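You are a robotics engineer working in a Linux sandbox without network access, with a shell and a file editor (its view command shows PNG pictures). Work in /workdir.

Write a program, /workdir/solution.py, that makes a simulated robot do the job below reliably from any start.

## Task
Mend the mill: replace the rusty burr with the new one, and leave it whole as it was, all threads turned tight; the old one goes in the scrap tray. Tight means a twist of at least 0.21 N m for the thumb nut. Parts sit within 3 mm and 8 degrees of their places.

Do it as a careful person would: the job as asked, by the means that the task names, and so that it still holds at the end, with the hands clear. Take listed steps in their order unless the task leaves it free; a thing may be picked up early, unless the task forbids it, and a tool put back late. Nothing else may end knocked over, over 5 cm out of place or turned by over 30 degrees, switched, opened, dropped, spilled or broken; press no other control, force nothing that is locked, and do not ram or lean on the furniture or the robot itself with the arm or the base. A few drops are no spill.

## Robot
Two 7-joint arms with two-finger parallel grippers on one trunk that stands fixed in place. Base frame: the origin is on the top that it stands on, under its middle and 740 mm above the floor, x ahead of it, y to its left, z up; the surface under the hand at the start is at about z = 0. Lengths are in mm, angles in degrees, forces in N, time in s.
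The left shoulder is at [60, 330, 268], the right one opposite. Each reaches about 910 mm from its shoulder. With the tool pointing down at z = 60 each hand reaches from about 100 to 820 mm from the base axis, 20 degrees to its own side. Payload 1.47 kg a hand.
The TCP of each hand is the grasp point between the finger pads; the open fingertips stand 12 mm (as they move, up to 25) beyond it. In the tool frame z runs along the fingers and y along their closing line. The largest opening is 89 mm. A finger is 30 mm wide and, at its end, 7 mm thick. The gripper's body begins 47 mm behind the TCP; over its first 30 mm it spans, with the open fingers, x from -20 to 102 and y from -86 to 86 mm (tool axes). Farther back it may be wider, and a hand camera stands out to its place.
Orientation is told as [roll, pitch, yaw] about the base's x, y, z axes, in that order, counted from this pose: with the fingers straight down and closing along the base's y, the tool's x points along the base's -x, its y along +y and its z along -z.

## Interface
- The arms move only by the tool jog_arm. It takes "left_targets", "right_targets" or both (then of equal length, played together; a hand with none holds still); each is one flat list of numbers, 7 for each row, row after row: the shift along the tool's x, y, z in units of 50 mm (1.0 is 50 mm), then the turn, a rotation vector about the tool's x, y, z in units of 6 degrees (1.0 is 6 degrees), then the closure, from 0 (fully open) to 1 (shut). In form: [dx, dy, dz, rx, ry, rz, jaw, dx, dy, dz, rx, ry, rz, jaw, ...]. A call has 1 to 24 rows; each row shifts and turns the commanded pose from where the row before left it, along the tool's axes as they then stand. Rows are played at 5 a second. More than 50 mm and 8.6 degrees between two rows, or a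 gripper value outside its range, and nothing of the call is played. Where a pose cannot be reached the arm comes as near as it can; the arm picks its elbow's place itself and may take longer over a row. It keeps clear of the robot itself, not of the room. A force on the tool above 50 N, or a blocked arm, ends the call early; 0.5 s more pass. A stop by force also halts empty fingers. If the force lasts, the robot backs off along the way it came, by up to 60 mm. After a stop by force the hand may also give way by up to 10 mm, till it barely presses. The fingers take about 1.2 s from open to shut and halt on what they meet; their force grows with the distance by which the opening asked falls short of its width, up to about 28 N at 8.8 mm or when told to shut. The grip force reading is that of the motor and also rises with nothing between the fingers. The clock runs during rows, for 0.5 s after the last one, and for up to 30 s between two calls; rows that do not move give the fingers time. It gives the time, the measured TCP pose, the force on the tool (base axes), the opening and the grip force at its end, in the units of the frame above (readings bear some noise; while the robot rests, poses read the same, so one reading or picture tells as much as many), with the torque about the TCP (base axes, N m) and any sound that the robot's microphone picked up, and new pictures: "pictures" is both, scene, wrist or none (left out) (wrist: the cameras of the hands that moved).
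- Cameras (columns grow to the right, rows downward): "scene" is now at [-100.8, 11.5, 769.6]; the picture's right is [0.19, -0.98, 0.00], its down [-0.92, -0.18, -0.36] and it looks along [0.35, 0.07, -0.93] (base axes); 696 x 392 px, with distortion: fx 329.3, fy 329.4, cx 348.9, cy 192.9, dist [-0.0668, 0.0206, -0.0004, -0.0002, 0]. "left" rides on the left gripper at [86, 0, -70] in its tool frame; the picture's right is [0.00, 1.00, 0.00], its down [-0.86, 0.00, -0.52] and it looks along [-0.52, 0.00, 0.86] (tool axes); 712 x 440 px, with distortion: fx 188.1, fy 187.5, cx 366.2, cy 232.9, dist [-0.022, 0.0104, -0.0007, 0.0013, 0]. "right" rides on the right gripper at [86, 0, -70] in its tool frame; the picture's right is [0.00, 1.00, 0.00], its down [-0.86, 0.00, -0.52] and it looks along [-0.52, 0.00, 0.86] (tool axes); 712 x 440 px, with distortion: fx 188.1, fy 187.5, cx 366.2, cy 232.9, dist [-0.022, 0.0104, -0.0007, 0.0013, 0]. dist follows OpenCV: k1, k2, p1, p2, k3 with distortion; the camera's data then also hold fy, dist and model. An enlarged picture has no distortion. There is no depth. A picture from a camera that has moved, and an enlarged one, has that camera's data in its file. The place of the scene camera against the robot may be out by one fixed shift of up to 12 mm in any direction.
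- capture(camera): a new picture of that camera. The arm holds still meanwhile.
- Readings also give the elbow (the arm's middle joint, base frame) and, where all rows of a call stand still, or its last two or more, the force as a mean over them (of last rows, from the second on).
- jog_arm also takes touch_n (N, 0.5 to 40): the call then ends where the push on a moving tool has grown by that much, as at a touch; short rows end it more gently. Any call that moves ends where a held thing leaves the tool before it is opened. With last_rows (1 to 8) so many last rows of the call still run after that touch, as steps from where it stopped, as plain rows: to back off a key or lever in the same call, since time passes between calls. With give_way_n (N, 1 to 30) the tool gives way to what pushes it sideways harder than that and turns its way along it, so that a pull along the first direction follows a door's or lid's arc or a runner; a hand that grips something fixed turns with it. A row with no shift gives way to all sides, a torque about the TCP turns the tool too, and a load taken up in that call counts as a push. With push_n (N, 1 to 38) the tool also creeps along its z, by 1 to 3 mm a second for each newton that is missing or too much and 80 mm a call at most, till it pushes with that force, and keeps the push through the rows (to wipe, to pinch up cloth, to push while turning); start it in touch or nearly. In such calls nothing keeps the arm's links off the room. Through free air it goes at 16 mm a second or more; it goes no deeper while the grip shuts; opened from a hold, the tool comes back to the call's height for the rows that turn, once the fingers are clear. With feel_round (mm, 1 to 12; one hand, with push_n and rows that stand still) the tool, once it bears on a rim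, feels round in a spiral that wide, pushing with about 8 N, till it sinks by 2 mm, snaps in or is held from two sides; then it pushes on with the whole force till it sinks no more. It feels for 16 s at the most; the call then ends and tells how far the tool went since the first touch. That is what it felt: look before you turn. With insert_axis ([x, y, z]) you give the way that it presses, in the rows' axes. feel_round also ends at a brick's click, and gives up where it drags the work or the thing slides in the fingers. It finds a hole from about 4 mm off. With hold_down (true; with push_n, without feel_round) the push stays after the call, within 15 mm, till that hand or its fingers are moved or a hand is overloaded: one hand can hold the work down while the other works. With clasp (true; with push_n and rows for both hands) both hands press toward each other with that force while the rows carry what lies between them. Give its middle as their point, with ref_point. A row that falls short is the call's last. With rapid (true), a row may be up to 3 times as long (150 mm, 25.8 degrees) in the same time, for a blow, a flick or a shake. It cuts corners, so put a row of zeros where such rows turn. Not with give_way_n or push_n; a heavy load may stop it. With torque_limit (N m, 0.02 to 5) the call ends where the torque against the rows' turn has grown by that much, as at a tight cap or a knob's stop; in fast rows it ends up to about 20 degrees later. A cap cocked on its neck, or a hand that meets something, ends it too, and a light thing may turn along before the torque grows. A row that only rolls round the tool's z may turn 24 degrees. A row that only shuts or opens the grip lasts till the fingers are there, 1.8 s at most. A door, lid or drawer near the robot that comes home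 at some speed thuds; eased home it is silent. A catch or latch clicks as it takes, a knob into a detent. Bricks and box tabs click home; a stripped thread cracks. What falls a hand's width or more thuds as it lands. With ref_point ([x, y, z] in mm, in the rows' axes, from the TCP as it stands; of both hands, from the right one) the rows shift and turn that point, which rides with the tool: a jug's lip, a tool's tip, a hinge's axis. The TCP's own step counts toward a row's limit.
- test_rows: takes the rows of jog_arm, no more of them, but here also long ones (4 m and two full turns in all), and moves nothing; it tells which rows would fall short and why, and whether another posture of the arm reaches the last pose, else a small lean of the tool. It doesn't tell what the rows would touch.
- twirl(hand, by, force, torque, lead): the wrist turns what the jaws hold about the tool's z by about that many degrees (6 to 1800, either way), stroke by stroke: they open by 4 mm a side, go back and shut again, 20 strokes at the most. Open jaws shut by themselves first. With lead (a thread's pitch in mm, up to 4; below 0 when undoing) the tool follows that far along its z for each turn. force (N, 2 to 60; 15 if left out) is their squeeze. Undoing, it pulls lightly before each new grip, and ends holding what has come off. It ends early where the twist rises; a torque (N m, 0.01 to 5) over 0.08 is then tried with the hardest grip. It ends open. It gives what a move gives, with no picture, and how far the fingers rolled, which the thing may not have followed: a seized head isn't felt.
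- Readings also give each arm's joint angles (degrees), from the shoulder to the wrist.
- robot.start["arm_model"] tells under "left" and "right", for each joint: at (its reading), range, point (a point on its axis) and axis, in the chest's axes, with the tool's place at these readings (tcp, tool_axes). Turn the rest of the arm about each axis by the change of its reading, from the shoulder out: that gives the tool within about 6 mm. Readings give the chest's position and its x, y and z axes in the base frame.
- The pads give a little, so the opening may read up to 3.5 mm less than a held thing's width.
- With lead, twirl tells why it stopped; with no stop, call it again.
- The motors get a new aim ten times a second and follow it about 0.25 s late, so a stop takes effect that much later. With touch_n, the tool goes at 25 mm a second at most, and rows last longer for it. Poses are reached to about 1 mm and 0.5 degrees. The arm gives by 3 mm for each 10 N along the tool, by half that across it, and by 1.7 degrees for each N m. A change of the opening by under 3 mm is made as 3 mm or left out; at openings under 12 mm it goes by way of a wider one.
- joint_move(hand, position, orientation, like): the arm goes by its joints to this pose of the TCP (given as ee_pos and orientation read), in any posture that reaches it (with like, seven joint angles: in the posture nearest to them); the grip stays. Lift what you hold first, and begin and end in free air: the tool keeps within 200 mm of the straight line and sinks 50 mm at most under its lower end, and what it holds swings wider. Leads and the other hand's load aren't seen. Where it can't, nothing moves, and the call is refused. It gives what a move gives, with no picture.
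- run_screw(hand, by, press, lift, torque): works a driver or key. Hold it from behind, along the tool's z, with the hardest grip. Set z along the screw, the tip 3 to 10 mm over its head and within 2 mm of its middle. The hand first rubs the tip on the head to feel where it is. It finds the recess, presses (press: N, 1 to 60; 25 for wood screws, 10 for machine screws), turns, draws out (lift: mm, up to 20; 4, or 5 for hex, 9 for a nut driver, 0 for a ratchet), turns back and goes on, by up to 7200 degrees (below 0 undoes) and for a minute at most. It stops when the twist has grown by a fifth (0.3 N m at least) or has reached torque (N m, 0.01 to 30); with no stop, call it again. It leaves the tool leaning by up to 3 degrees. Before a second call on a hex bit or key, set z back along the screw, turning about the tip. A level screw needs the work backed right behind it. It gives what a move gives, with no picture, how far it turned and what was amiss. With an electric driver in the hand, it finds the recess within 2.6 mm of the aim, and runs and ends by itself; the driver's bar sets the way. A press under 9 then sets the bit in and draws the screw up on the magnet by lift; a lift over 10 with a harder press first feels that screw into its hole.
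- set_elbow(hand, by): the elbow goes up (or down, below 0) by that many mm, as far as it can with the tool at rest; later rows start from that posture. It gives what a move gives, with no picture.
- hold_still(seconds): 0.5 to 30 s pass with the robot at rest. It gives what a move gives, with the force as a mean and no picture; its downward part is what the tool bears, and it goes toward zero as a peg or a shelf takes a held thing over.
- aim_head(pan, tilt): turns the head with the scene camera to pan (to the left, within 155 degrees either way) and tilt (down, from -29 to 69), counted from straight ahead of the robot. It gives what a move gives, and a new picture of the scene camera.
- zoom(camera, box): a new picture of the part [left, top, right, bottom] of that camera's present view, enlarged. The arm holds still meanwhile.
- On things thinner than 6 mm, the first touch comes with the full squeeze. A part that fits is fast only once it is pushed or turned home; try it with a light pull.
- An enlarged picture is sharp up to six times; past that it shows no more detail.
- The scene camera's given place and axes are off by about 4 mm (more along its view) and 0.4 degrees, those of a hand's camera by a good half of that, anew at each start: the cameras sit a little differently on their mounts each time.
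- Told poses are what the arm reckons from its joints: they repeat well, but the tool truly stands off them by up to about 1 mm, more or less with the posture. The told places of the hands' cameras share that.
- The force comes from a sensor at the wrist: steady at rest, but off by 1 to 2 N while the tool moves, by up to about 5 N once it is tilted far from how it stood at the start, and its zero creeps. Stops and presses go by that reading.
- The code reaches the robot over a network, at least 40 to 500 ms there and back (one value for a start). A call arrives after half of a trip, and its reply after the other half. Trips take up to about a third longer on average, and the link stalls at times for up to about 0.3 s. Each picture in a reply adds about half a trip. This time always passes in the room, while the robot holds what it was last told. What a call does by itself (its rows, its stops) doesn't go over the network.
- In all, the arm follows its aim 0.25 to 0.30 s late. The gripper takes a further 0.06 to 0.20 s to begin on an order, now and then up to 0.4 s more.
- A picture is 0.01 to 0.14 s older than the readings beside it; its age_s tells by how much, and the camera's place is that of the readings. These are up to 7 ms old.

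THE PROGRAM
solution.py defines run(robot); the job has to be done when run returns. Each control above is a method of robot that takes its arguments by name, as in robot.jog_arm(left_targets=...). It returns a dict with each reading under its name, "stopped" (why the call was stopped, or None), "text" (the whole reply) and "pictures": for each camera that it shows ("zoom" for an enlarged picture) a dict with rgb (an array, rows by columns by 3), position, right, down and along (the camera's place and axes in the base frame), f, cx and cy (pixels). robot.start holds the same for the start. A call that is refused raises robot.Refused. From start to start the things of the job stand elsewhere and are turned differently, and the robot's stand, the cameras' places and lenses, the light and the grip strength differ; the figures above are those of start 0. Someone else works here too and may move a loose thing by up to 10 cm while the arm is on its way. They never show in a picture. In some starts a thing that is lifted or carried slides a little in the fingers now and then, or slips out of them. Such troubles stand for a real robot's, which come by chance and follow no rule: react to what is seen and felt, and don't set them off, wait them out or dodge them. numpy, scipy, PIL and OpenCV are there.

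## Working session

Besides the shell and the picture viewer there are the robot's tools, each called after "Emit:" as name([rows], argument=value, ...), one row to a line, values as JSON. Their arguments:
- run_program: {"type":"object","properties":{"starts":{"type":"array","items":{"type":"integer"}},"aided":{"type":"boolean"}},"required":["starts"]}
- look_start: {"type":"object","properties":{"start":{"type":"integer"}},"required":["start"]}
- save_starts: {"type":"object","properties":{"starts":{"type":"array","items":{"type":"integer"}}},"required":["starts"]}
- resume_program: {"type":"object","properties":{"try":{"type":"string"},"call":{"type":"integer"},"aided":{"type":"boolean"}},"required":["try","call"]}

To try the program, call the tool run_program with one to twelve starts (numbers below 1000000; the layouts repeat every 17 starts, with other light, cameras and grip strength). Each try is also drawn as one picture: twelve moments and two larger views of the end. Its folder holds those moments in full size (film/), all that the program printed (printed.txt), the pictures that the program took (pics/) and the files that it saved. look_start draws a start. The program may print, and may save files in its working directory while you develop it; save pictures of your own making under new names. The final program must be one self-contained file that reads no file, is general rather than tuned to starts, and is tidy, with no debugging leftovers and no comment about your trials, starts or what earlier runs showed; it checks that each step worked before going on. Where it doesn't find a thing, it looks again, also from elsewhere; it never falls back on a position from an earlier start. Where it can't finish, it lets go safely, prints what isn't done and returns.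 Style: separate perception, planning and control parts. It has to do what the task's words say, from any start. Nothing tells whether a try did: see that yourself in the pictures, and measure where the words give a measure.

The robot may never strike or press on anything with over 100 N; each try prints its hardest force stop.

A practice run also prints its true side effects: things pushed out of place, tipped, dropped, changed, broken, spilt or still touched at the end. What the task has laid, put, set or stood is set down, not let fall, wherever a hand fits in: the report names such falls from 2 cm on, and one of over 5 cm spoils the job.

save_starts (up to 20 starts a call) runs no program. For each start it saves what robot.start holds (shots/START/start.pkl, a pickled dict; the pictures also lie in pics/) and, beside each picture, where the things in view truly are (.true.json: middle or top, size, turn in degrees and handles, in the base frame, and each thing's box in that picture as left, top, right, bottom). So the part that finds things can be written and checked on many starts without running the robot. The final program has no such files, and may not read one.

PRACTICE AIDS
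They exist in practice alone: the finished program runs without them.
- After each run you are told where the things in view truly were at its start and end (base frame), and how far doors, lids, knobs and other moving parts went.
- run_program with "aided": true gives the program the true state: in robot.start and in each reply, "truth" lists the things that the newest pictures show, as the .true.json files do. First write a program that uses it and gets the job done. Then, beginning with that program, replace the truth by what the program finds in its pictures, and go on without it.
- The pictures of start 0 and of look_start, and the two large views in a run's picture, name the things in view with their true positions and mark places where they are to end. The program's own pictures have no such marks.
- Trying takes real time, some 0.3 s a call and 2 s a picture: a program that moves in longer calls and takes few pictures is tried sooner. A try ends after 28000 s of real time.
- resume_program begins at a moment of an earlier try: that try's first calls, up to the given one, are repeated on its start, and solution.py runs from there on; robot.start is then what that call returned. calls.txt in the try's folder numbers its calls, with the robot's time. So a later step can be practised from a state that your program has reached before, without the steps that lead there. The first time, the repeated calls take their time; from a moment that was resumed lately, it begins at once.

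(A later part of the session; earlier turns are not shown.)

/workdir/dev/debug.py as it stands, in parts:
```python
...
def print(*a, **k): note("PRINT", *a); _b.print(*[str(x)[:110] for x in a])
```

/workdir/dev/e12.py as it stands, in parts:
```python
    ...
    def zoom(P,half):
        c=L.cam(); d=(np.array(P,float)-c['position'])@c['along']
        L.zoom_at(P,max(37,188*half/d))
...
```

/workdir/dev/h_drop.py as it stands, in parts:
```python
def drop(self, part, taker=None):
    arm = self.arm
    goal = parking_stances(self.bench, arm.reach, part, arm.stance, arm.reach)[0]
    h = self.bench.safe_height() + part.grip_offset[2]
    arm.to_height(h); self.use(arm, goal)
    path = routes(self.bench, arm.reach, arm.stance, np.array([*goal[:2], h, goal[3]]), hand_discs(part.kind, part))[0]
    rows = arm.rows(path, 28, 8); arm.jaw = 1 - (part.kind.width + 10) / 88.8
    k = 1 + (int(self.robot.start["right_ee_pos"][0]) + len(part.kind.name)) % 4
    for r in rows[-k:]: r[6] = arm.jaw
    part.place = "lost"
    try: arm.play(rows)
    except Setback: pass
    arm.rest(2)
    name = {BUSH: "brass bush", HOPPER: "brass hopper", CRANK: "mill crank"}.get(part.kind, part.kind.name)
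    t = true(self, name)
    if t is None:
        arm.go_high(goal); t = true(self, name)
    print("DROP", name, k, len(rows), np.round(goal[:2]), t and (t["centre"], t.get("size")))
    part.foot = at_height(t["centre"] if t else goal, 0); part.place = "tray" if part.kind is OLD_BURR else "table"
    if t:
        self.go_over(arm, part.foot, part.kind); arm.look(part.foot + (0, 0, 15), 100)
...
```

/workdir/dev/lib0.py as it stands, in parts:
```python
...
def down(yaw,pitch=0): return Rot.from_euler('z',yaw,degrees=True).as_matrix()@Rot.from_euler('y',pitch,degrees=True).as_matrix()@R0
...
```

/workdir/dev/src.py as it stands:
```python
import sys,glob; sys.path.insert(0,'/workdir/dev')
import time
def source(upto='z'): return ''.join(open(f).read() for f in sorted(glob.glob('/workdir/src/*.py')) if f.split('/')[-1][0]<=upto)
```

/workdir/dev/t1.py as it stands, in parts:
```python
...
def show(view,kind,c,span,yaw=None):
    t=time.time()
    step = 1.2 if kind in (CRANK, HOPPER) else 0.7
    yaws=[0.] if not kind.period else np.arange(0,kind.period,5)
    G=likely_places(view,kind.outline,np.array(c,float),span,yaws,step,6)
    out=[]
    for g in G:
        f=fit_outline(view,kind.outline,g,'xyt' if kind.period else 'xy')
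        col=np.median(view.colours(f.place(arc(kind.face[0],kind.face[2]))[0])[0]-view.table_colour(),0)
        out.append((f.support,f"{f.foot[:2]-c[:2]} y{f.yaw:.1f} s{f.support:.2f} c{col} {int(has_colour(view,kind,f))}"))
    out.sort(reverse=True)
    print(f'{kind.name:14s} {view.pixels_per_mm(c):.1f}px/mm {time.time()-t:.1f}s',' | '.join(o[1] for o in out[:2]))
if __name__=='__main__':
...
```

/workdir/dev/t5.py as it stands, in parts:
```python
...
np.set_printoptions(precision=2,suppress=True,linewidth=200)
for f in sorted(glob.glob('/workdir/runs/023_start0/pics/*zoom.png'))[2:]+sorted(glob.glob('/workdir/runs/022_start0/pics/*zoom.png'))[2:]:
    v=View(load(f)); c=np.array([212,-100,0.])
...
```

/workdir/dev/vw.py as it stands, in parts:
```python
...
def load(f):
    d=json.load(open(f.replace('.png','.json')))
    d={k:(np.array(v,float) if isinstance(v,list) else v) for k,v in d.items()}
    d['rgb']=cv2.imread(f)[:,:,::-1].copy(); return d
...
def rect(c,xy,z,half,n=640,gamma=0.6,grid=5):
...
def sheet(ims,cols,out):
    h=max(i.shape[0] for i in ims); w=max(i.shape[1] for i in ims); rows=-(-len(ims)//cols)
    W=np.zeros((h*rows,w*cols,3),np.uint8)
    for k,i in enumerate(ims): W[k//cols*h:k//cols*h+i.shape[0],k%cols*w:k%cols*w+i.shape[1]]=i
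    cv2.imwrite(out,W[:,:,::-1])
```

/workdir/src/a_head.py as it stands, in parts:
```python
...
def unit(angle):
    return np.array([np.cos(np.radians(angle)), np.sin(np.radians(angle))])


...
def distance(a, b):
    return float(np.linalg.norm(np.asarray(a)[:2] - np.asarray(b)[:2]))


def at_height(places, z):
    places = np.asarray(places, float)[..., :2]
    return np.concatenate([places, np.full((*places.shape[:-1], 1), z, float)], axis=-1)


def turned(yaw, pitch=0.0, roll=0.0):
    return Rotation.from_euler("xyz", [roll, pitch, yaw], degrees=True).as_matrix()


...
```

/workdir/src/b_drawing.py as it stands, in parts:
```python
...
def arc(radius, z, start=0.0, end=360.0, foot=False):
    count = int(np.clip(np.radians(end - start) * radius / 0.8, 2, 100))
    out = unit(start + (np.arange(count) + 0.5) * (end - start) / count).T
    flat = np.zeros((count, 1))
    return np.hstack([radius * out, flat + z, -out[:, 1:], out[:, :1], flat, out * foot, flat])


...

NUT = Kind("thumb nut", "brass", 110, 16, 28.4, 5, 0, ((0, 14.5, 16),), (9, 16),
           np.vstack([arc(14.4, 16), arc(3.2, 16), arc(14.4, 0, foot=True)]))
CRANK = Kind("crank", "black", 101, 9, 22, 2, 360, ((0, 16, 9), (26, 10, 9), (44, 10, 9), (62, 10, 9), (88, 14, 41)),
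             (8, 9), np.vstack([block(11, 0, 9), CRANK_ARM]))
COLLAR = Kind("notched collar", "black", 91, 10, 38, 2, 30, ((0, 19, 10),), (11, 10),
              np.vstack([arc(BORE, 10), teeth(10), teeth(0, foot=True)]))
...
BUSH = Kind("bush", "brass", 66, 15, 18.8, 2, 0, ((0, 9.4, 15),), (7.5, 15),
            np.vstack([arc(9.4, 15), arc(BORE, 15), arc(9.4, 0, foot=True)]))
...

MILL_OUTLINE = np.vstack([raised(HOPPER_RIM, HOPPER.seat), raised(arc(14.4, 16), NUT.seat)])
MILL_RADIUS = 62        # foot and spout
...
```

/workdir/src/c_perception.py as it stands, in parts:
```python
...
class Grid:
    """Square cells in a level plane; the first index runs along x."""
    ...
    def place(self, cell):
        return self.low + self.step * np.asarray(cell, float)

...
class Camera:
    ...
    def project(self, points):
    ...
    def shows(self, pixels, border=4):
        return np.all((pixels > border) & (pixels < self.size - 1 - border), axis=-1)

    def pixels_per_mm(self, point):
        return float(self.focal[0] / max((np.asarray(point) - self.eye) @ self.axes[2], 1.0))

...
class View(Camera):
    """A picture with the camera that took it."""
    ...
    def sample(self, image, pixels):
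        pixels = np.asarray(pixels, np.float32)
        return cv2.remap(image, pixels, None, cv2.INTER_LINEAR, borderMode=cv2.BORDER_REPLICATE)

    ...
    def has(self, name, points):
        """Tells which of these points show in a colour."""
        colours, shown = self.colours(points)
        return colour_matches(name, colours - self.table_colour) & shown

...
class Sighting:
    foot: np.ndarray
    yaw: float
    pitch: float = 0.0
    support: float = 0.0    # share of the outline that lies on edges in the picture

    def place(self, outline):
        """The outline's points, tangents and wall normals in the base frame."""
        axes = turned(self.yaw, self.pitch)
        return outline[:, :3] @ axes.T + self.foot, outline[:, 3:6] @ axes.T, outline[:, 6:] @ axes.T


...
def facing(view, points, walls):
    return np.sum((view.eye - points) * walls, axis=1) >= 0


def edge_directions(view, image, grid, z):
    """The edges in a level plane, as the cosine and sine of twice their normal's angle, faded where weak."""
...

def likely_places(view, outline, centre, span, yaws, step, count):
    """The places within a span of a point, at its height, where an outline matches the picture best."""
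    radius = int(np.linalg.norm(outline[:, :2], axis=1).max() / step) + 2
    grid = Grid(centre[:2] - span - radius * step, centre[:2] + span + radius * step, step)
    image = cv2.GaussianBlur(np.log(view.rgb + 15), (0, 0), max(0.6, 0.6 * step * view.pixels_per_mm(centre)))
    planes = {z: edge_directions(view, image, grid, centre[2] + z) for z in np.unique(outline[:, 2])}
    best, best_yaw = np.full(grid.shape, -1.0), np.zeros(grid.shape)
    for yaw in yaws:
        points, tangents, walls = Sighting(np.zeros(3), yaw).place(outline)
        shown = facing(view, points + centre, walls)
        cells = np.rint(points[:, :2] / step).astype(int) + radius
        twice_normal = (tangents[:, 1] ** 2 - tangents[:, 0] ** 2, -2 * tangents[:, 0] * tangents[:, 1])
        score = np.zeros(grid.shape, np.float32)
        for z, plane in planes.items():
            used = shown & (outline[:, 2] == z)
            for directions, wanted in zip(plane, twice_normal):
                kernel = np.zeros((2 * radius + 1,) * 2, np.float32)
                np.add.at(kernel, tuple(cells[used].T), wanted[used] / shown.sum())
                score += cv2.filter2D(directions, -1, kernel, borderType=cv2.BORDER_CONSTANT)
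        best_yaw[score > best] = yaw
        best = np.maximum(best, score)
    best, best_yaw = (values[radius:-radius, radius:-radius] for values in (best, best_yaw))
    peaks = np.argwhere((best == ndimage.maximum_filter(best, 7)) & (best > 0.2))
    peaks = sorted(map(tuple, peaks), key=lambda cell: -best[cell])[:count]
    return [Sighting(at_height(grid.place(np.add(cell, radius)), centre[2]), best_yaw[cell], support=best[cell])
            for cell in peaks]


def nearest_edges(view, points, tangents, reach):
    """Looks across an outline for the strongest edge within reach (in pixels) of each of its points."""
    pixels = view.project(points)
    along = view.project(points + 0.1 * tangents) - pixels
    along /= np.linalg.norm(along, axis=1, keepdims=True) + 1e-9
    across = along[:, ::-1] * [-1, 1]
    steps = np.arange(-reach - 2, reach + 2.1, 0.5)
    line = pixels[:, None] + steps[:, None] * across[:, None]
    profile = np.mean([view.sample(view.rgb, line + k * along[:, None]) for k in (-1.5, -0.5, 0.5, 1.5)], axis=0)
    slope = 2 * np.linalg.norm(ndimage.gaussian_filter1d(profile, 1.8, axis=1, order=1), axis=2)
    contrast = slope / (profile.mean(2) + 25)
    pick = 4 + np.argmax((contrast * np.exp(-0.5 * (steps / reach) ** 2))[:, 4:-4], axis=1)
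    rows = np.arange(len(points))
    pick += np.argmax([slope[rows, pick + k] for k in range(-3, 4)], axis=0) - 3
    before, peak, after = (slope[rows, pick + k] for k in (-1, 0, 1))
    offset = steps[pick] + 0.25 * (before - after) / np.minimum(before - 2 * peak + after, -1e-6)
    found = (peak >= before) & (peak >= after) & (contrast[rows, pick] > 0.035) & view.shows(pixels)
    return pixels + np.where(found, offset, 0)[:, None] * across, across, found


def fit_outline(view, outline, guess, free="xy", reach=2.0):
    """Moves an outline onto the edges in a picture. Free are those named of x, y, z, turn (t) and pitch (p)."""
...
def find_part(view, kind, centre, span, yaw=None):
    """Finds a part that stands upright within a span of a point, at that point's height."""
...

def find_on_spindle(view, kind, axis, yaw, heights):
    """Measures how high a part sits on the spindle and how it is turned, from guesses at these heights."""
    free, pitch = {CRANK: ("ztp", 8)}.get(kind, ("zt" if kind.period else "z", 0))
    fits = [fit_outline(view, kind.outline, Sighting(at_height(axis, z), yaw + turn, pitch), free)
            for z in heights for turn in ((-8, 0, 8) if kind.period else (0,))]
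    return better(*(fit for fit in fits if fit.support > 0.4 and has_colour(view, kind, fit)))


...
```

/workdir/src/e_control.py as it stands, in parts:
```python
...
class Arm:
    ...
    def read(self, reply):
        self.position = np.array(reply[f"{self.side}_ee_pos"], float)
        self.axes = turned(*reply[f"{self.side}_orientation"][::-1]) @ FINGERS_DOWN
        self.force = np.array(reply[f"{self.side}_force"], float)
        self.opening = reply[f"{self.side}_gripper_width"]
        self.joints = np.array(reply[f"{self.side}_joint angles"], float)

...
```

View /tmp/m.png

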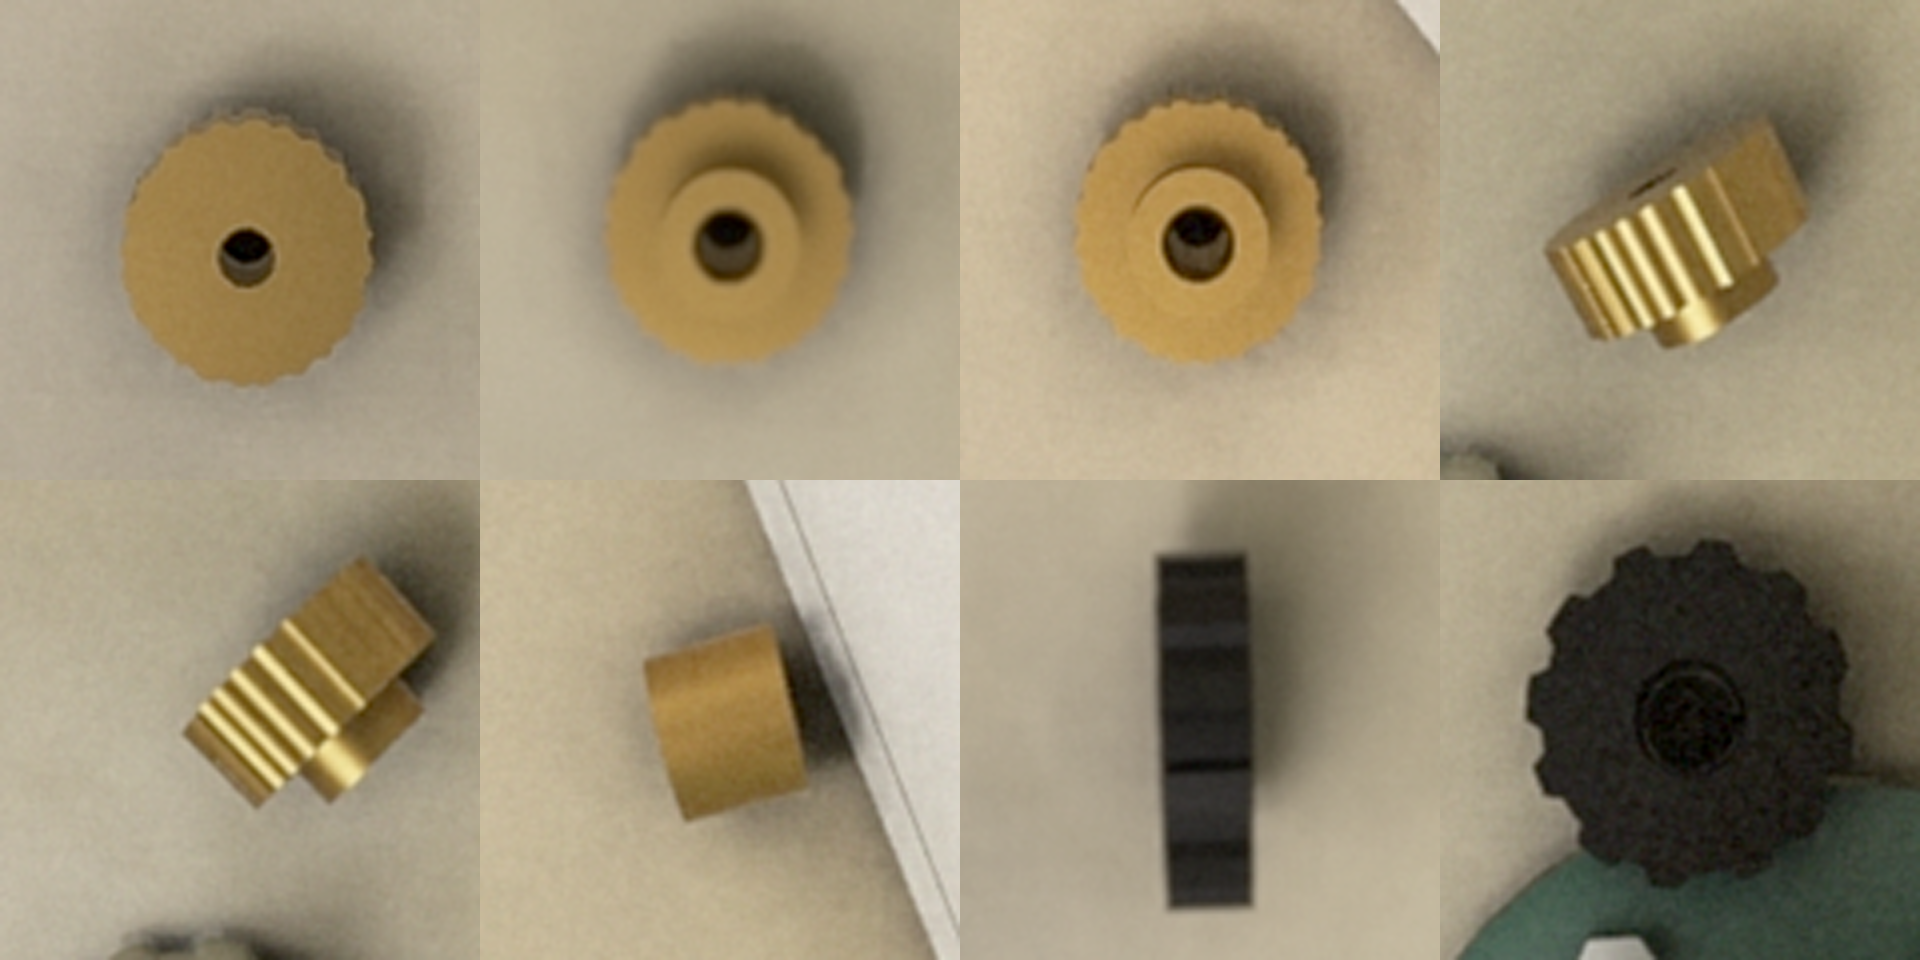

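```bash
cd /workdir
python3 - <<'P'
import sys; sys.path.insert(0,'dev')
from vw import *
L=[('runs/034_start0/pics/166_zoom.png',(245,-190)),('runs/034_start2/pics/172_zoom.png',(253,-178)),('runs/034_start4/pics/172_zoom.png',(344,-376)),('runs/034_start6/pics/167_zoom.png',(439,-236)),('runs/034_start7/pics/167_zoom.png',(317,-305)),('runs/034_start6/pics/185_zoom.png',(439,-236))]
sheet([rect(load(f),c,13,70,640,grid=10) for f,c in L],3,'/tmp/m.png')
for f,c in L: print(load(f)['position']-[*c,13])
P
```

```text
[ 33.1  24.2 219.5]
[ 31.7  25.6 220. ]
[ 40.   -5.2 220.7]
[ 38.9 -11.2 219.1]
[ 36.6 -17.6 218.9]
[  1.5 -83.4 219.8]
```

View /tmp/m.png

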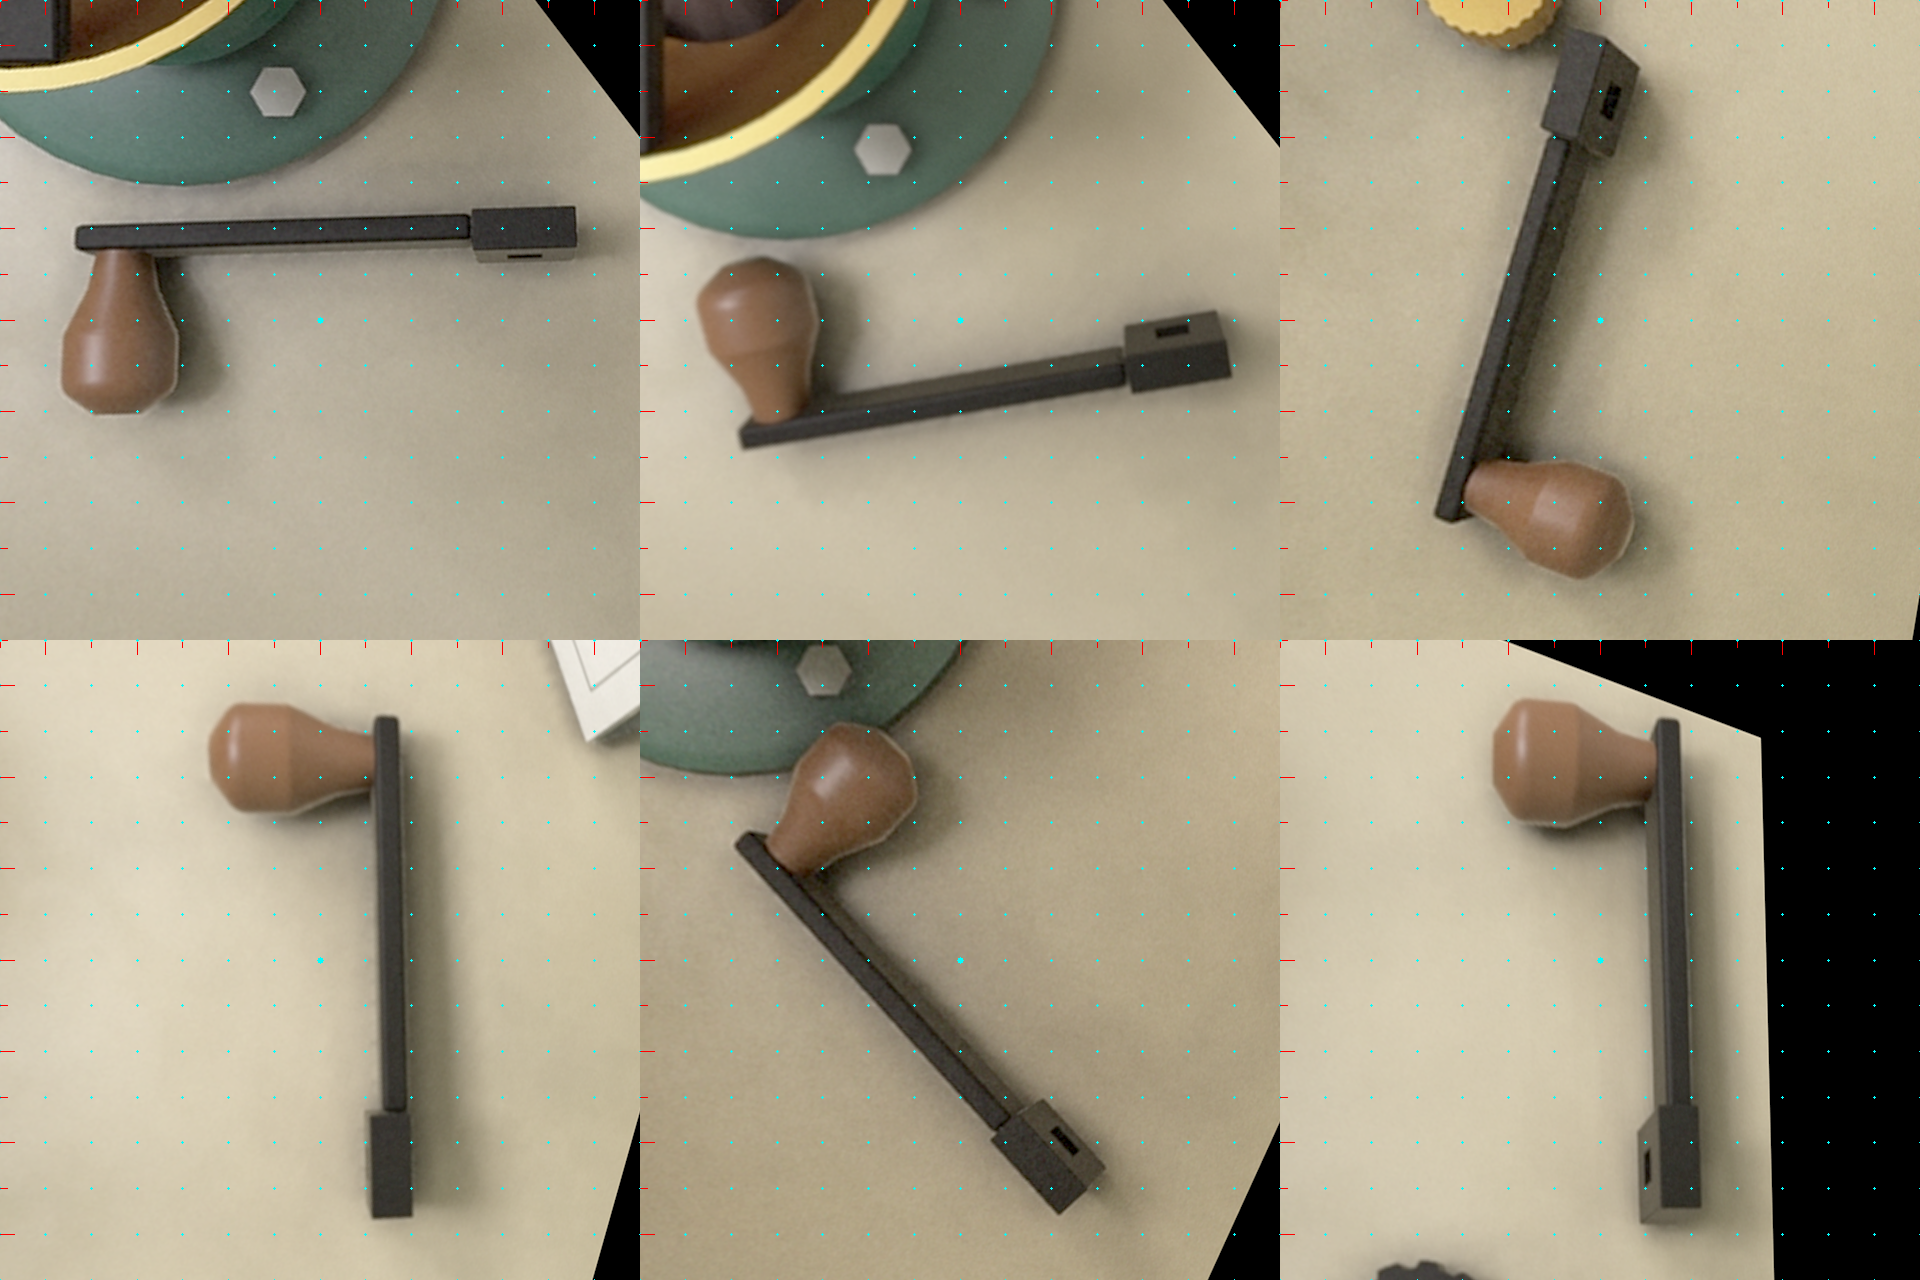

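```bash
cd /workdir; cp -r src src_v2; python3 - <<'P'
import re
p='src/b_drawing.py'; s=open(p).read()
s=s.replace('''np.vstack([arc(14.4, 16), arc(3.2, 16), arc(14.4, 0, foot=True)]))''','''np.vstack([arc(14.4, 16), arc(3.2, 16), arc(14.4, 5, foot=True)]))''')
s=s.replace('''MILL_OUTLINE =''','''
def drum(*rings, x=0.0):
    """The corners of a convex solid of revolution, from its rings' radii and heights."""
    return np.vstack([at_height(radius * unit(np.arange(0, 360, 20)).T + (x, 0), z) for radius, z in rings])


def box(xs, ys, zs):
    return np.array([(x, y, z) for x in xs for y in ys for z in zs], float)


class Lie:
    """A way in which a part may lie after a fall.

    Its origin is on the table under the part's middle (the crank's knob), and what was its top points along -x.
    A hold is the place and turn of a hand that grips it, and the width between the fingers; the first is for righting it.
    """

    def __init__(self, solids, axes, period, holds):
        solids = [solid @ axes.T for solid in solids]
        corners = np.vstack(solids)
        origin = (corners[:, 0].min() + corners[:, 0].max()) / 2, solids[0][:, 1].mean(), corners[:, 2].min()
        self.solids, self.period, self.holds = [solid - origin for solid in solids], period, holds
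        self.radius = np.linalg.norm((corners - origin)[:, :2], axis=1).max()
        self.discs = ((0, self.radius, np.ptp(corners[:, 2])),)


ON_ITS_SIDE = turned(0, -90)
NUT_SOLIDS = [drum((14.4, 5), (14.4, 16)), drum((7.5, 0), (7.5, 5))]
CRANK_SOLIDS = [drum((7.5, 15), (12, 24), (12, 35), (6, 41), x=88), drum((6, 5), (7.5, 15), x=88),
                box((11, 97), (-6.8, 6.8), (0.5, 5)), box((-11, 11), (-11, 11), (0, 9))]
OVERTURNED_NUT = Lie(NUT_SOLIDS, turned(0, 180), 0, [(-1, 0, 0, 28.4)])
OVERTURNED_NUT_OUTLINE = np.vstack([arc(14.4, 11), arc(7.5, 16), arc(4, 16), arc(14.4, 0, foot=True)])
LIES = {NUT: [Lie(NUT_SOLIDS, ON_ITS_SIDE, 360, [(-9, 0, 0, 28.4), (0, 0, 90, 16)]), OVERTURNED_NUT],
        COLLAR: [Lie([drum((18.5, 0), (18.5, 10))], ON_ITS_SIDE, 180, [(-11, 0, 0, 38), (0, 0, 90, 10)])],
        BUSH: [Lie([drum((9.4, 0), (9.4, 15))], ON_ITS_SIDE, 180, [(-9, 0, 0, 18.8), (0, 0, 90, 15)])],
        CRANK: [Lie(CRANK_SOLIDS, turned(0, -82) @ turned(90 * side), 360, [(-9, 0, 0, 24), (17, -38 * side, 90, 5)])
                for side in (-1, 1)]}

MILL_OUTLINE =''')
open(p,'w').write(s)

p='src/c_perception.py'; s=open(p).read()
old=s[s.index('def likely_places'):s.index('def nearest_edges')]
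new='''class Scan:
    """Slides a template over a level plane within a span of a point, and keeps the best score and yaw for each place."""

    def __init__(self, centre, span, radius, step):
        self.z, self.border = centre[2], int(radius / step) + 2
        margin = self.border * step
        self.grid = Grid(centre[:2] - span - margin, centre[:2] + span + margin, step)
        self.template = Grid(centre[:2] - margin, centre[:2] + margin + step / 2, step)
        self.scores, self.yaws = np.full(self.grid.shape, -1.0), np.zeros(self.grid.shape)

    def add(self, yaw, layers):
        scores = sum(cv2.filter2D(plane, -1, template, borderType=cv2.BORDER_CONSTANT) for plane, template in layers)
        self.yaws[scores > self.scores] = yaw
        self.scores = np.maximum(self.scores, scores)

    def peaks(self, count):
        inner = self.scores[self.border:-self.border, self.border:-self.border]
        cells = np.argwhere((inner == ndimage.maximum_filter(inner, 7)) & (inner > 0.2)) + self.border
        cells = sorted(map(tuple, cells), key=lambda cell: -self.scores[cell])[:count]
        return [Sighting(at_height(self.grid.place(cell), self.z), self.yaws[cell], support=self.scores[cell]) for cell in cells]


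def likely_places(view, outline, centre, span, yaws, step, count):
    """The places within a span of a point, at its height, where an outline matches the picture best."""
    scan = Scan(centre, span, np.linalg.norm(outline[:, :2], axis=1).max(), step)
    image = cv2.GaussianBlur(np.log(view.rgb + 15), (0, 0), max(0.6, 0.6 * step * view.pixels_per_mm(centre)))
    planes = {z: edge_directions(view, image, scan.grid, centre[2] + z) for z in np.unique(outline[:, 2])}
    for yaw in yaws:
        points, tangents, walls = Sighting(np.zeros(3), yaw).place(outline)
        shown = facing(view, points + centre, walls)
        cells = np.rint(points[:, :2] / step).astype(int) + scan.border
        twice_normal = (tangents[:, 1] ** 2 - tangents[:, 0] ** 2, -2 * tangents[:, 0] * tangents[:, 1])
        layers = []
        for z, plane in planes.items():
            used = shown & (outline[:, 2] == z)
            for directions, wanted in zip(plane, twice_normal):
                template = np.zeros(scan.template.shape, np.float32)
                np.add.at(template, tuple(cells[used].T), wanted[used] / shown.sum())
                layers.append((directions, template))
        scan.add(yaw, layers)
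    return scan.peaks(count)


'''
s=s.replace(old,new)
s=s.replace('''def find_on_spindle(''','''def silhouette(view, lie, foot, yaw, grid, z):
    """The cells of a grid at a height that lie in line with a fallen part."""
    mask = np.zeros(grid.shape, np.uint8)
    for solid in lie.solids:
        rays = solid @ turned(yaw).T + foot - view.eye
        places = view.eye[:2] + rays[:, :2] * (z - view.eye[2]) / rays[:, 2:]
        sixteenths = np.rint(16 * (places - grid.low) / grid.step)[:, ::-1].astype(np.int32)
        cv2.fillConvexPoly(mask, cv2.convexHull(sixteenths), 1, shift=4)
    return mask.astype(np.float32)


def covered_places(view, kind, lie, centre, span, yaws, step, count):
    """The places within a span of a point where a fallen part's silhouette is filled with its colours, and not its fringe."""
    scan, z = Scan(centre, span, lie.radius + 15, step), centre[2] + 12
    colours = ("black", "rust") if kind is CRANK else (kind.colour,)
    coloured = np.any([view.has(name, scan.grid.points(z)) for name in colours], axis=0).astype(np.float32)
    for yaw in yaws:
        inside = silhouette(view, lie, centre, yaw, scan.template, z)
        fringe = cv2.dilate(inside, np.ones((3, 3)), iterations=round(2.5 / step)) - inside
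        scan.add(yaw, [(coloured, inside / inside.sum() - fringe / fringe.sum())])
    return scan.peaks(count)


def find_fallen(view, kind, centre, span):
    """Finds the places within a span of a point where a part may lie on its side or upside down."""
    found = []
    for lie in LIES.get(kind, ()):
        yaws, turns = (np.arange(0, lie.period, 6), np.arange(-12, 13, 2)) if lie.period else ([0], np.zeros(1))
        for guess in covered_places(view, kind, lie, centre, span, yaws, 1.2, count=4):
            for fit in covered_places(view, kind, lie, guess.foot, 5, guess.yaw + turns, 0.5, count=1):
                fit.lie = lie
                found.append(fit)
    return found


def find_on_spindle(''')
s=s.replace('''    support: float = 0.0    # share of the outline that lies on edges in the picture
''','''    support: float = 0.0    # how much of the outline or silhouette the picture bears out
    lie: Lie = None         # how it lies, if it has fallen over
''')
open(p,'w').write(s)
P
cat > dev/t9.py <<'P'
from src import *
exec(source('c'))
from vw import load, sheet
import re
def note(*a): pass
names={'thumb nut':NUT,'mill crank':CRANK,'notched collar':COLLAR,'brass bush':BUSH}
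tot=0
for st in (0,2,4,6,7,12):
    d=f'/workdir/runs/034_start{st}'
    pics=[f for f in sorted(glob.glob(d+'/pics/*zoom.png')) if int(f.split('/')[-1][:3])>100]
    drops=[l for l in open(d+'/printed.txt') if l.startswith('DROP')]
    for i,l in enumerate(drops):
        m=re.match(r'DROP (\D+) \d.*\(\[(.*?)\]',l)
        if not m or m[1] not in names: continue
        kind=names[m[1]]; c=np.array(eval(m[2]))
        for f in pics[i:]:
            v=View(load(f))
            if not v.shows(v.project(c+np.array([[25,25,0],[-25,25,0],[25,-25,0],[-25,-25,0]])*(1.5 if kind is CRANK else .6))).all(): continue
            t=time.time()
            ctr=at_height(c+(20,-30,0),0)
            up=find_part(v,kind,ctr,130); fs=sorted(find_fallen(v,kind,ctr,130),key=lambda s:-s.support)
            ex=''
            if kind is NUT:
                a=fit_outline(v,NUT.outline,Sighting(at_height(c,0),0)); b=fit_outline(v,OVERTURNED_NUT_OUTLINE,Sighting(at_height(c,0),0)); ex=f'up {a.support:.2f} down {b.support:.2f}'
            print(st,f[-12:-9],kind.name,c[2],'| up',up and (round(up.support,2),round(distance(up.foot,c))),'|',[(LIES[kind].index(s.lie),round(float(s.support),2),round(distance(s.foot,c)),int(s.yaw)) for s in fs[:3]],ex,f'{time.time()-t:.1f}s')
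P
cd dev; python3 t9.py
```

```text
0 147 thumb nut 8.0 | up (0.8, 1) | [(1, 0.71, 1, 0), (0, 0.57, 5, 200), (0, 0.56, 9, -2)] up 0.80 down 0.37 0.7s
0 186 thumb nut 8.0 | up (0.79, 1) | [(1, 0.77, 1, 0), (0, 0.58, 5, 328), (0, 0.56, 7, 118)] up 0.79 down 0.40 0.6s
0 166 crank 13.0 | up None | [(1, 0.7, 43, 92), (1, 0.64, 35, 92), (0, 0.38, 70, 38)]  5.2s
0 205 crank 13.0 | up None | [(1, 0.54, 35, 96), (1, 0.52, 35, 96), (0, 0.41, 41, 66)]  5.1s
0 241 crank 13.0 | up None | [(1, 0.55, 38, 80), (0, 0.52, 46, 258), (1, 0.44, 28, 80)]  5.0s
0 186 notched collar 5.0 | up (0.68, 2) | [(0, 0.64, 109, 68), (0, 0.5, 167, 54), (0, 0.49, 6, 98)]  0.5s
0 222 bush 8.0 | up (0.95, 1) | [(0, 0.63, 1, 136)]  0.3s
2 154 thumb nut 8.0 | up None | [(1, 0.69, 1, 0), (0, 0.56, 12, 336), (0, 0.55, 3, 194)] up 0.34 down 0.54 0.5s
2 190 thumb nut 8.0 | up None | [(1, 0.85, 1, 0), (0, 0.59, 9, 104)] up 0.40 down 0.60 0.6s
2 172 crank 13.0 | up None | [(0, 0.76, 42, 280), (1, 0.42, 51, 278), (1, 0.4, 42, 144)]  4.9s
2 190 crank 13.0 | up None | [(0, 0.48, 40, 282), (0, 0.44, 30, 280), (1, 0.4, 41, 278)]  4.8s
2 190 notched collar 19.0 | up None | [(0, 0.73, 54, 100), (0, 0.71, 1, 112), (0, 0.51, 63, 104)]  0.5s
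2 250 notched collar 19.0 | up None | [(0, 0.74, 0, 108), (0, 0.63, 4, 86), (0, 0.53, 55, 108)]  0.5s
2 231 bush 8.0 | up (0.76, 1) | [(0, 0.63, 105, 162), (0, 0.6, 1, 60), (0, 0.52, 118, 156)]  0.4s
4 153 thumb nut 8.0 | up (0.76, 2) | [(1, 0.65, 3, 0), (0, 0.59, 7, 192), (0, 0.56, 6, 6)] up 0.76 down 0.38 0.6s
4 172 thumb nut 8.0 | up (0.94, 3) | [(1, 0.7, 6, 0), (0, 0.61, 7, 132), (1, 0.61, 120, 0)] up 0.94 down 0.17 0.6s
4 226 thumb nut 8.0 | up (0.97, 2) | [(1, 0.64, 7, 0), (0, 0.64, 117, 166), (0, 0.63, 117, 168)] up 0.97 down 0.19 0.6s
4 172 crank 13.0 | up None | [(1, 0.52, 42, 162), (1, 0.42, 45, 162), (1, 0.33, 32, 72)]  4.8s
4 190 notched collar 5.0 | up (0.71, 1) | [(0, 0.51, 8, 94), (0, 0.46, 13, 64), (0, 0.35, 72, 42)]  0.5s
4 226 bush 9.0 | up None | [(0, 0.88, 1, 0), (0, 0.54, 70, 182), (0, 0.52, 72, -4)]  0.4s
4 245 bush 9.0 | up None | [(0, 0.82, 2, 94), (0, 0.59, 111, 60), (0, 0.5, 79, 178)]  0.4s
6 149 thumb nut 8.0 | up (0.67, 3) | [(1, 0.69, 5, 0), (0, 0.6, 8, 198), (0, 0.54, 157, 196)] up 0.68 down 0.19 0.6s
6 241 thumb nut 8.0 | up (0.85, 3) | [(1, 0.63, 7, 0), (0, 0.55, 5, 282), (0, 0.55, 6, 102)] up 0.86 down 0.14 0.7s
6 167 crank 13.0 | up None | [(1, 0.53, 44, 2), (0, 0.41, 36, 306), (1, 0.4, 40, 88)]  4.8s
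6 185 notched collar 5.0 | up (0.7, 2) | [(0, 0.67, 110, 8), (0, 0.64, 108, 6), (0, 0.63, 107, 6)]  0.4s
6 223 bush 8.0 | up (0.9, 3) | [(0, 0.52, 3, 80), (0, 0.48, 150, 54), (0, 0.4, 143, 156)]  0.3s
7 149 thumb nut 8.0 | up None | [(1, 0.63, 1, 0), (0, 0.56, 12, 350), (0, 0.55, 119, 138)] up 0.34 down 0.55 0.7s
7 167 crank 13.0 | up None | [(0, 0.51, 42, 222), (0, 0.5, 36, 220), (1, 0.42, 113, 152)]  4.9s
7 185 notched collar 5.0 | up (0.61, 1) | [(0, 0.5, 9, 94), (0, 0.44, 13, 72), (0, 0.41, 115, 48)]  0.5s
12 151 thumb nut 15.0 | up None | [(0, 0.85, 2, 258), (0, 0.85, 2, 260), (1, 0.6, 2, 0)] up 0.30 down 0.29 0.6s
12 187 thumb nut 15.0 | up None | [(0, 0.88, 2, 258), (1, 0.72, 8, 0), (0, 0.28, 164, 20)] up 0.25 down 0.27 0.7s
12 224 thumb nut 15.0 | up None | [(0, 0.91, 3, 258), (0, 0.58, 105, 102), (1, 0.57, 7, 0)] up 0.25 down 0.18 0.6s
12 242 thumb nut 15.0 | up None | [(0, 0.87, 2, 258), (1, 0.57, 3, 0), (0, 0.52, 108, 234)] up 0.25 down 0.24 0.7s
12 169 crank 21.0 | up (0.99, 43) | [(1, 0.44, 128, 166), (1, 0.41, 45, 346), (0, 0.41, 45, 342)]  4.9s
12 187 notched collar 9.0 | up None | [(0, 0.52, 80, 118), (0, 0.43, 10, 76), (0, 0.38, 104, 78)]  0.5s
12 224 notched collar 9.0 | up None | [(0, 0.56, 13, 36), (0, 0.51, 70, 124), (0, 0.46, 53, 84)]  0.5s
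12 242 notched collar 9.0 | up None | [(0, 0.48, 12, 66), (0, 0.45, 49, 166), (0, 0.45, 86, 78)]  0.5s
12 224 bush 8.0 | up (0.83, 3) | [(0, 0.61, 102, 86), (0, 0.61, 114, 86), (0, 0.61, 102, 84)]  0.4s
12 242 bush 8.0 | up (0.86, 4) | [(0, 0.65, 110, 174), (0, 0.59, 4, 126), (0, 0.57, 111, 82)]  0.4s
```

```bash
cd /workdir/dev; cat > t10.py <<'P'
from src import *
exec(source('c'))
from vw import load, sheet
L=[(0,166,(245,-190)),(4,172,(344,-376)),(6,167,(439,-236)),(7,167,(317,-305)),(0,241,(245,-190)),(2,190,(343,-227)),(12,151,(259,-91)),(4,226,(426,-249)),(7,149,(431,-122)),(6,149,(300,-78)),(12,187,(317,-203)),(4,153,(321,-302))]
ims=[]
for st,n,c in L:
    v=View(load(f'/workdir/runs/034_start{st}/pics/{n}_zoom.png'))
    g=Grid(np.array(c)-65,np.array(c)+65,0.42); P=g.points(12)
    rgb=v.sample(v.rgb,v.project(P)).astype(np.uint8)
    col=v.colours(P)[0]-v.table_colour
    m=np.stack([v.has('rust',P),v.has('brass',P),v.has('black',P)],-1).astype(np.uint8)*255
    ims+= [np.vstack([rgb,m])]
    # samples
    for nm in ('black','rust','brass'):
        k=ndimage.binary_erosion(v.has(nm,P),iterations=4)
        if k.sum()>50: print(st,n,nm,np.percentile(col[k],[10,50,90],axis=0).T.round(2).tolist())
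sheet(ims,6,'/tmp/m.png')
P
python3 t10.py
```

```text
0 166 black [[-1.81, -1.16, -0.78], [-0.48, -0.3, 0.06], [-0.41, -0.29, 0.02]]
0 166 rust [[-1.66, -0.94, -0.55], [0.31, 0.51, 0.67], [0.26, 0.34, 0.39]]
0 166 brass [[-1.08, -0.74, 0.43], [0.31, 0.48, 0.57], [0.05, 0.32, 0.37]]
4 172 black [[-1.94, -1.4, -0.86], [-0.21, 0.1, 0.15], [-0.04, 0.01, 0.04]]
4 172 rust [[-1.24, -0.82, -0.51], [0.23, 0.53, 0.61], [0.24, 0.32, 0.37]]
4 172 brass [[-1.1, -0.79, -0.48], [0.16, 0.51, 0.6], [0.18, 0.32, 0.36]]
6 167 black [[-2.01, -1.35, -0.84], [-0.11, 0.1, 0.14], [-0.03, 0.0, 0.02]]
6 167 rust [[-1.29, -0.91, -0.71], [0.48, 0.56, 0.61], [0.3, 0.34, 0.36]]
6 167 brass [[-1.06, -0.88, -0.7], [0.12, 0.42, 0.59], [0.0, 0.29, 0.35]]
7 167 black [[-1.81, -1.38, -0.84], [-0.38, -0.08, 0.1], [-0.3, -0.01, 0.04]]
7 167 rust [[-1.32, -0.98, -0.73], [0.32, 0.47, 0.65], [0.26, 0.31, 0.36]]
7 167 brass [[-1.19, -0.95, -0.76], [0.34, 0.45, 0.55], [0.26, 0.31, 0.34]]
0 241 black [[-1.7, -1.1, -0.72], [-0.47, -0.25, 0.03], [-0.43, -0.11, 0.01]]
0 241 rust [[-1.53, -1.05, -0.7], [0.18, 0.34, 0.51], [0.23, 0.28, 0.35]]
0 241 brass [[-1.07, -0.85, -0.6], [0.18, 0.25, 0.53], [0.24, 0.28, 0.34]]
2 190 black [[-2.15, -1.61, -1.03], [-0.22, -0.07, 0.08], [-0.04, -0.01, 0.02]]
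12 151 black [[-1.27, -0.9, -0.72], [0.0, 0.05, 0.12], [-0.02, 0.0, 0.03]]
12 151 rust [[-0.68, -0.64, -0.48], [0.69, 0.82, 0.91], [0.2, 0.22, 0.24]]
12 151 brass [[-0.72, -0.46, 0.19], [0.27, 0.63, 0.89], [0.04, 0.15, 0.23]]
4 226 black [[-1.3, -1.0, -0.87], [-0.39, -0.35, -0.21], [-0.37, -0.3, -0.03]]
4 226 rust [[-0.93, -0.66, -0.41], [0.43, 0.8, 0.91], [0.18, 0.22, 0.39]]
4 226 brass [[-0.92, -0.66, -0.41], [0.43, 0.8, 0.91], [0.18, 0.22, 0.38]]
7 149 black [[-1.18, -1.06, -0.91], [-0.35, -0.31, 0.14], [-0.35, -0.31, 0.05]]
7 149 rust [[-1.12, -0.43, -0.31], [0.69, 0.79, 0.91], [0.19, 0.22, 0.26]]
7 149 brass [[-0.91, -0.42, -0.3], [0.57, 0.79, 0.87], [0.18, 0.21, 0.24]]
6 149 black [[-0.99, -0.82, -0.67], [-0.46, -0.24, 0.12], [-0.43, -0.29, 0.04]]
6 149 rust [[-0.44, -0.33, -0.24], [0.7, 0.75, 0.77], [0.19, 0.2, 0.21]]
6 149 brass [[-0.43, -0.31, -0.21], [0.62, 0.74, 0.77], [0.17, 0.2, 0.21]]
12 187 black [[-2.13, -1.23, -0.91], [-0.44, -0.31, 0.07], [-0.46, -0.31, 0.02]]
12 187 rust [[-2.98, -1.72, -1.25], [0.08, 0.7, 0.9], [0.22, 0.32, 0.4]]
12 187 brass [[-0.8, 0.06, 0.3], [0.44, 0.56, 0.71], [0.05, 0.11, 0.18]]
4 153 black [[-1.53, -0.98, -0.72], [-0.26, 0.08, 0.12], [-0.33, -0.0, 0.02]]
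4 153 brass [[-0.19, -0.09, 0.01], [0.59, 0.68, 0.71], [0.15, 0.17, 0.19]]
```

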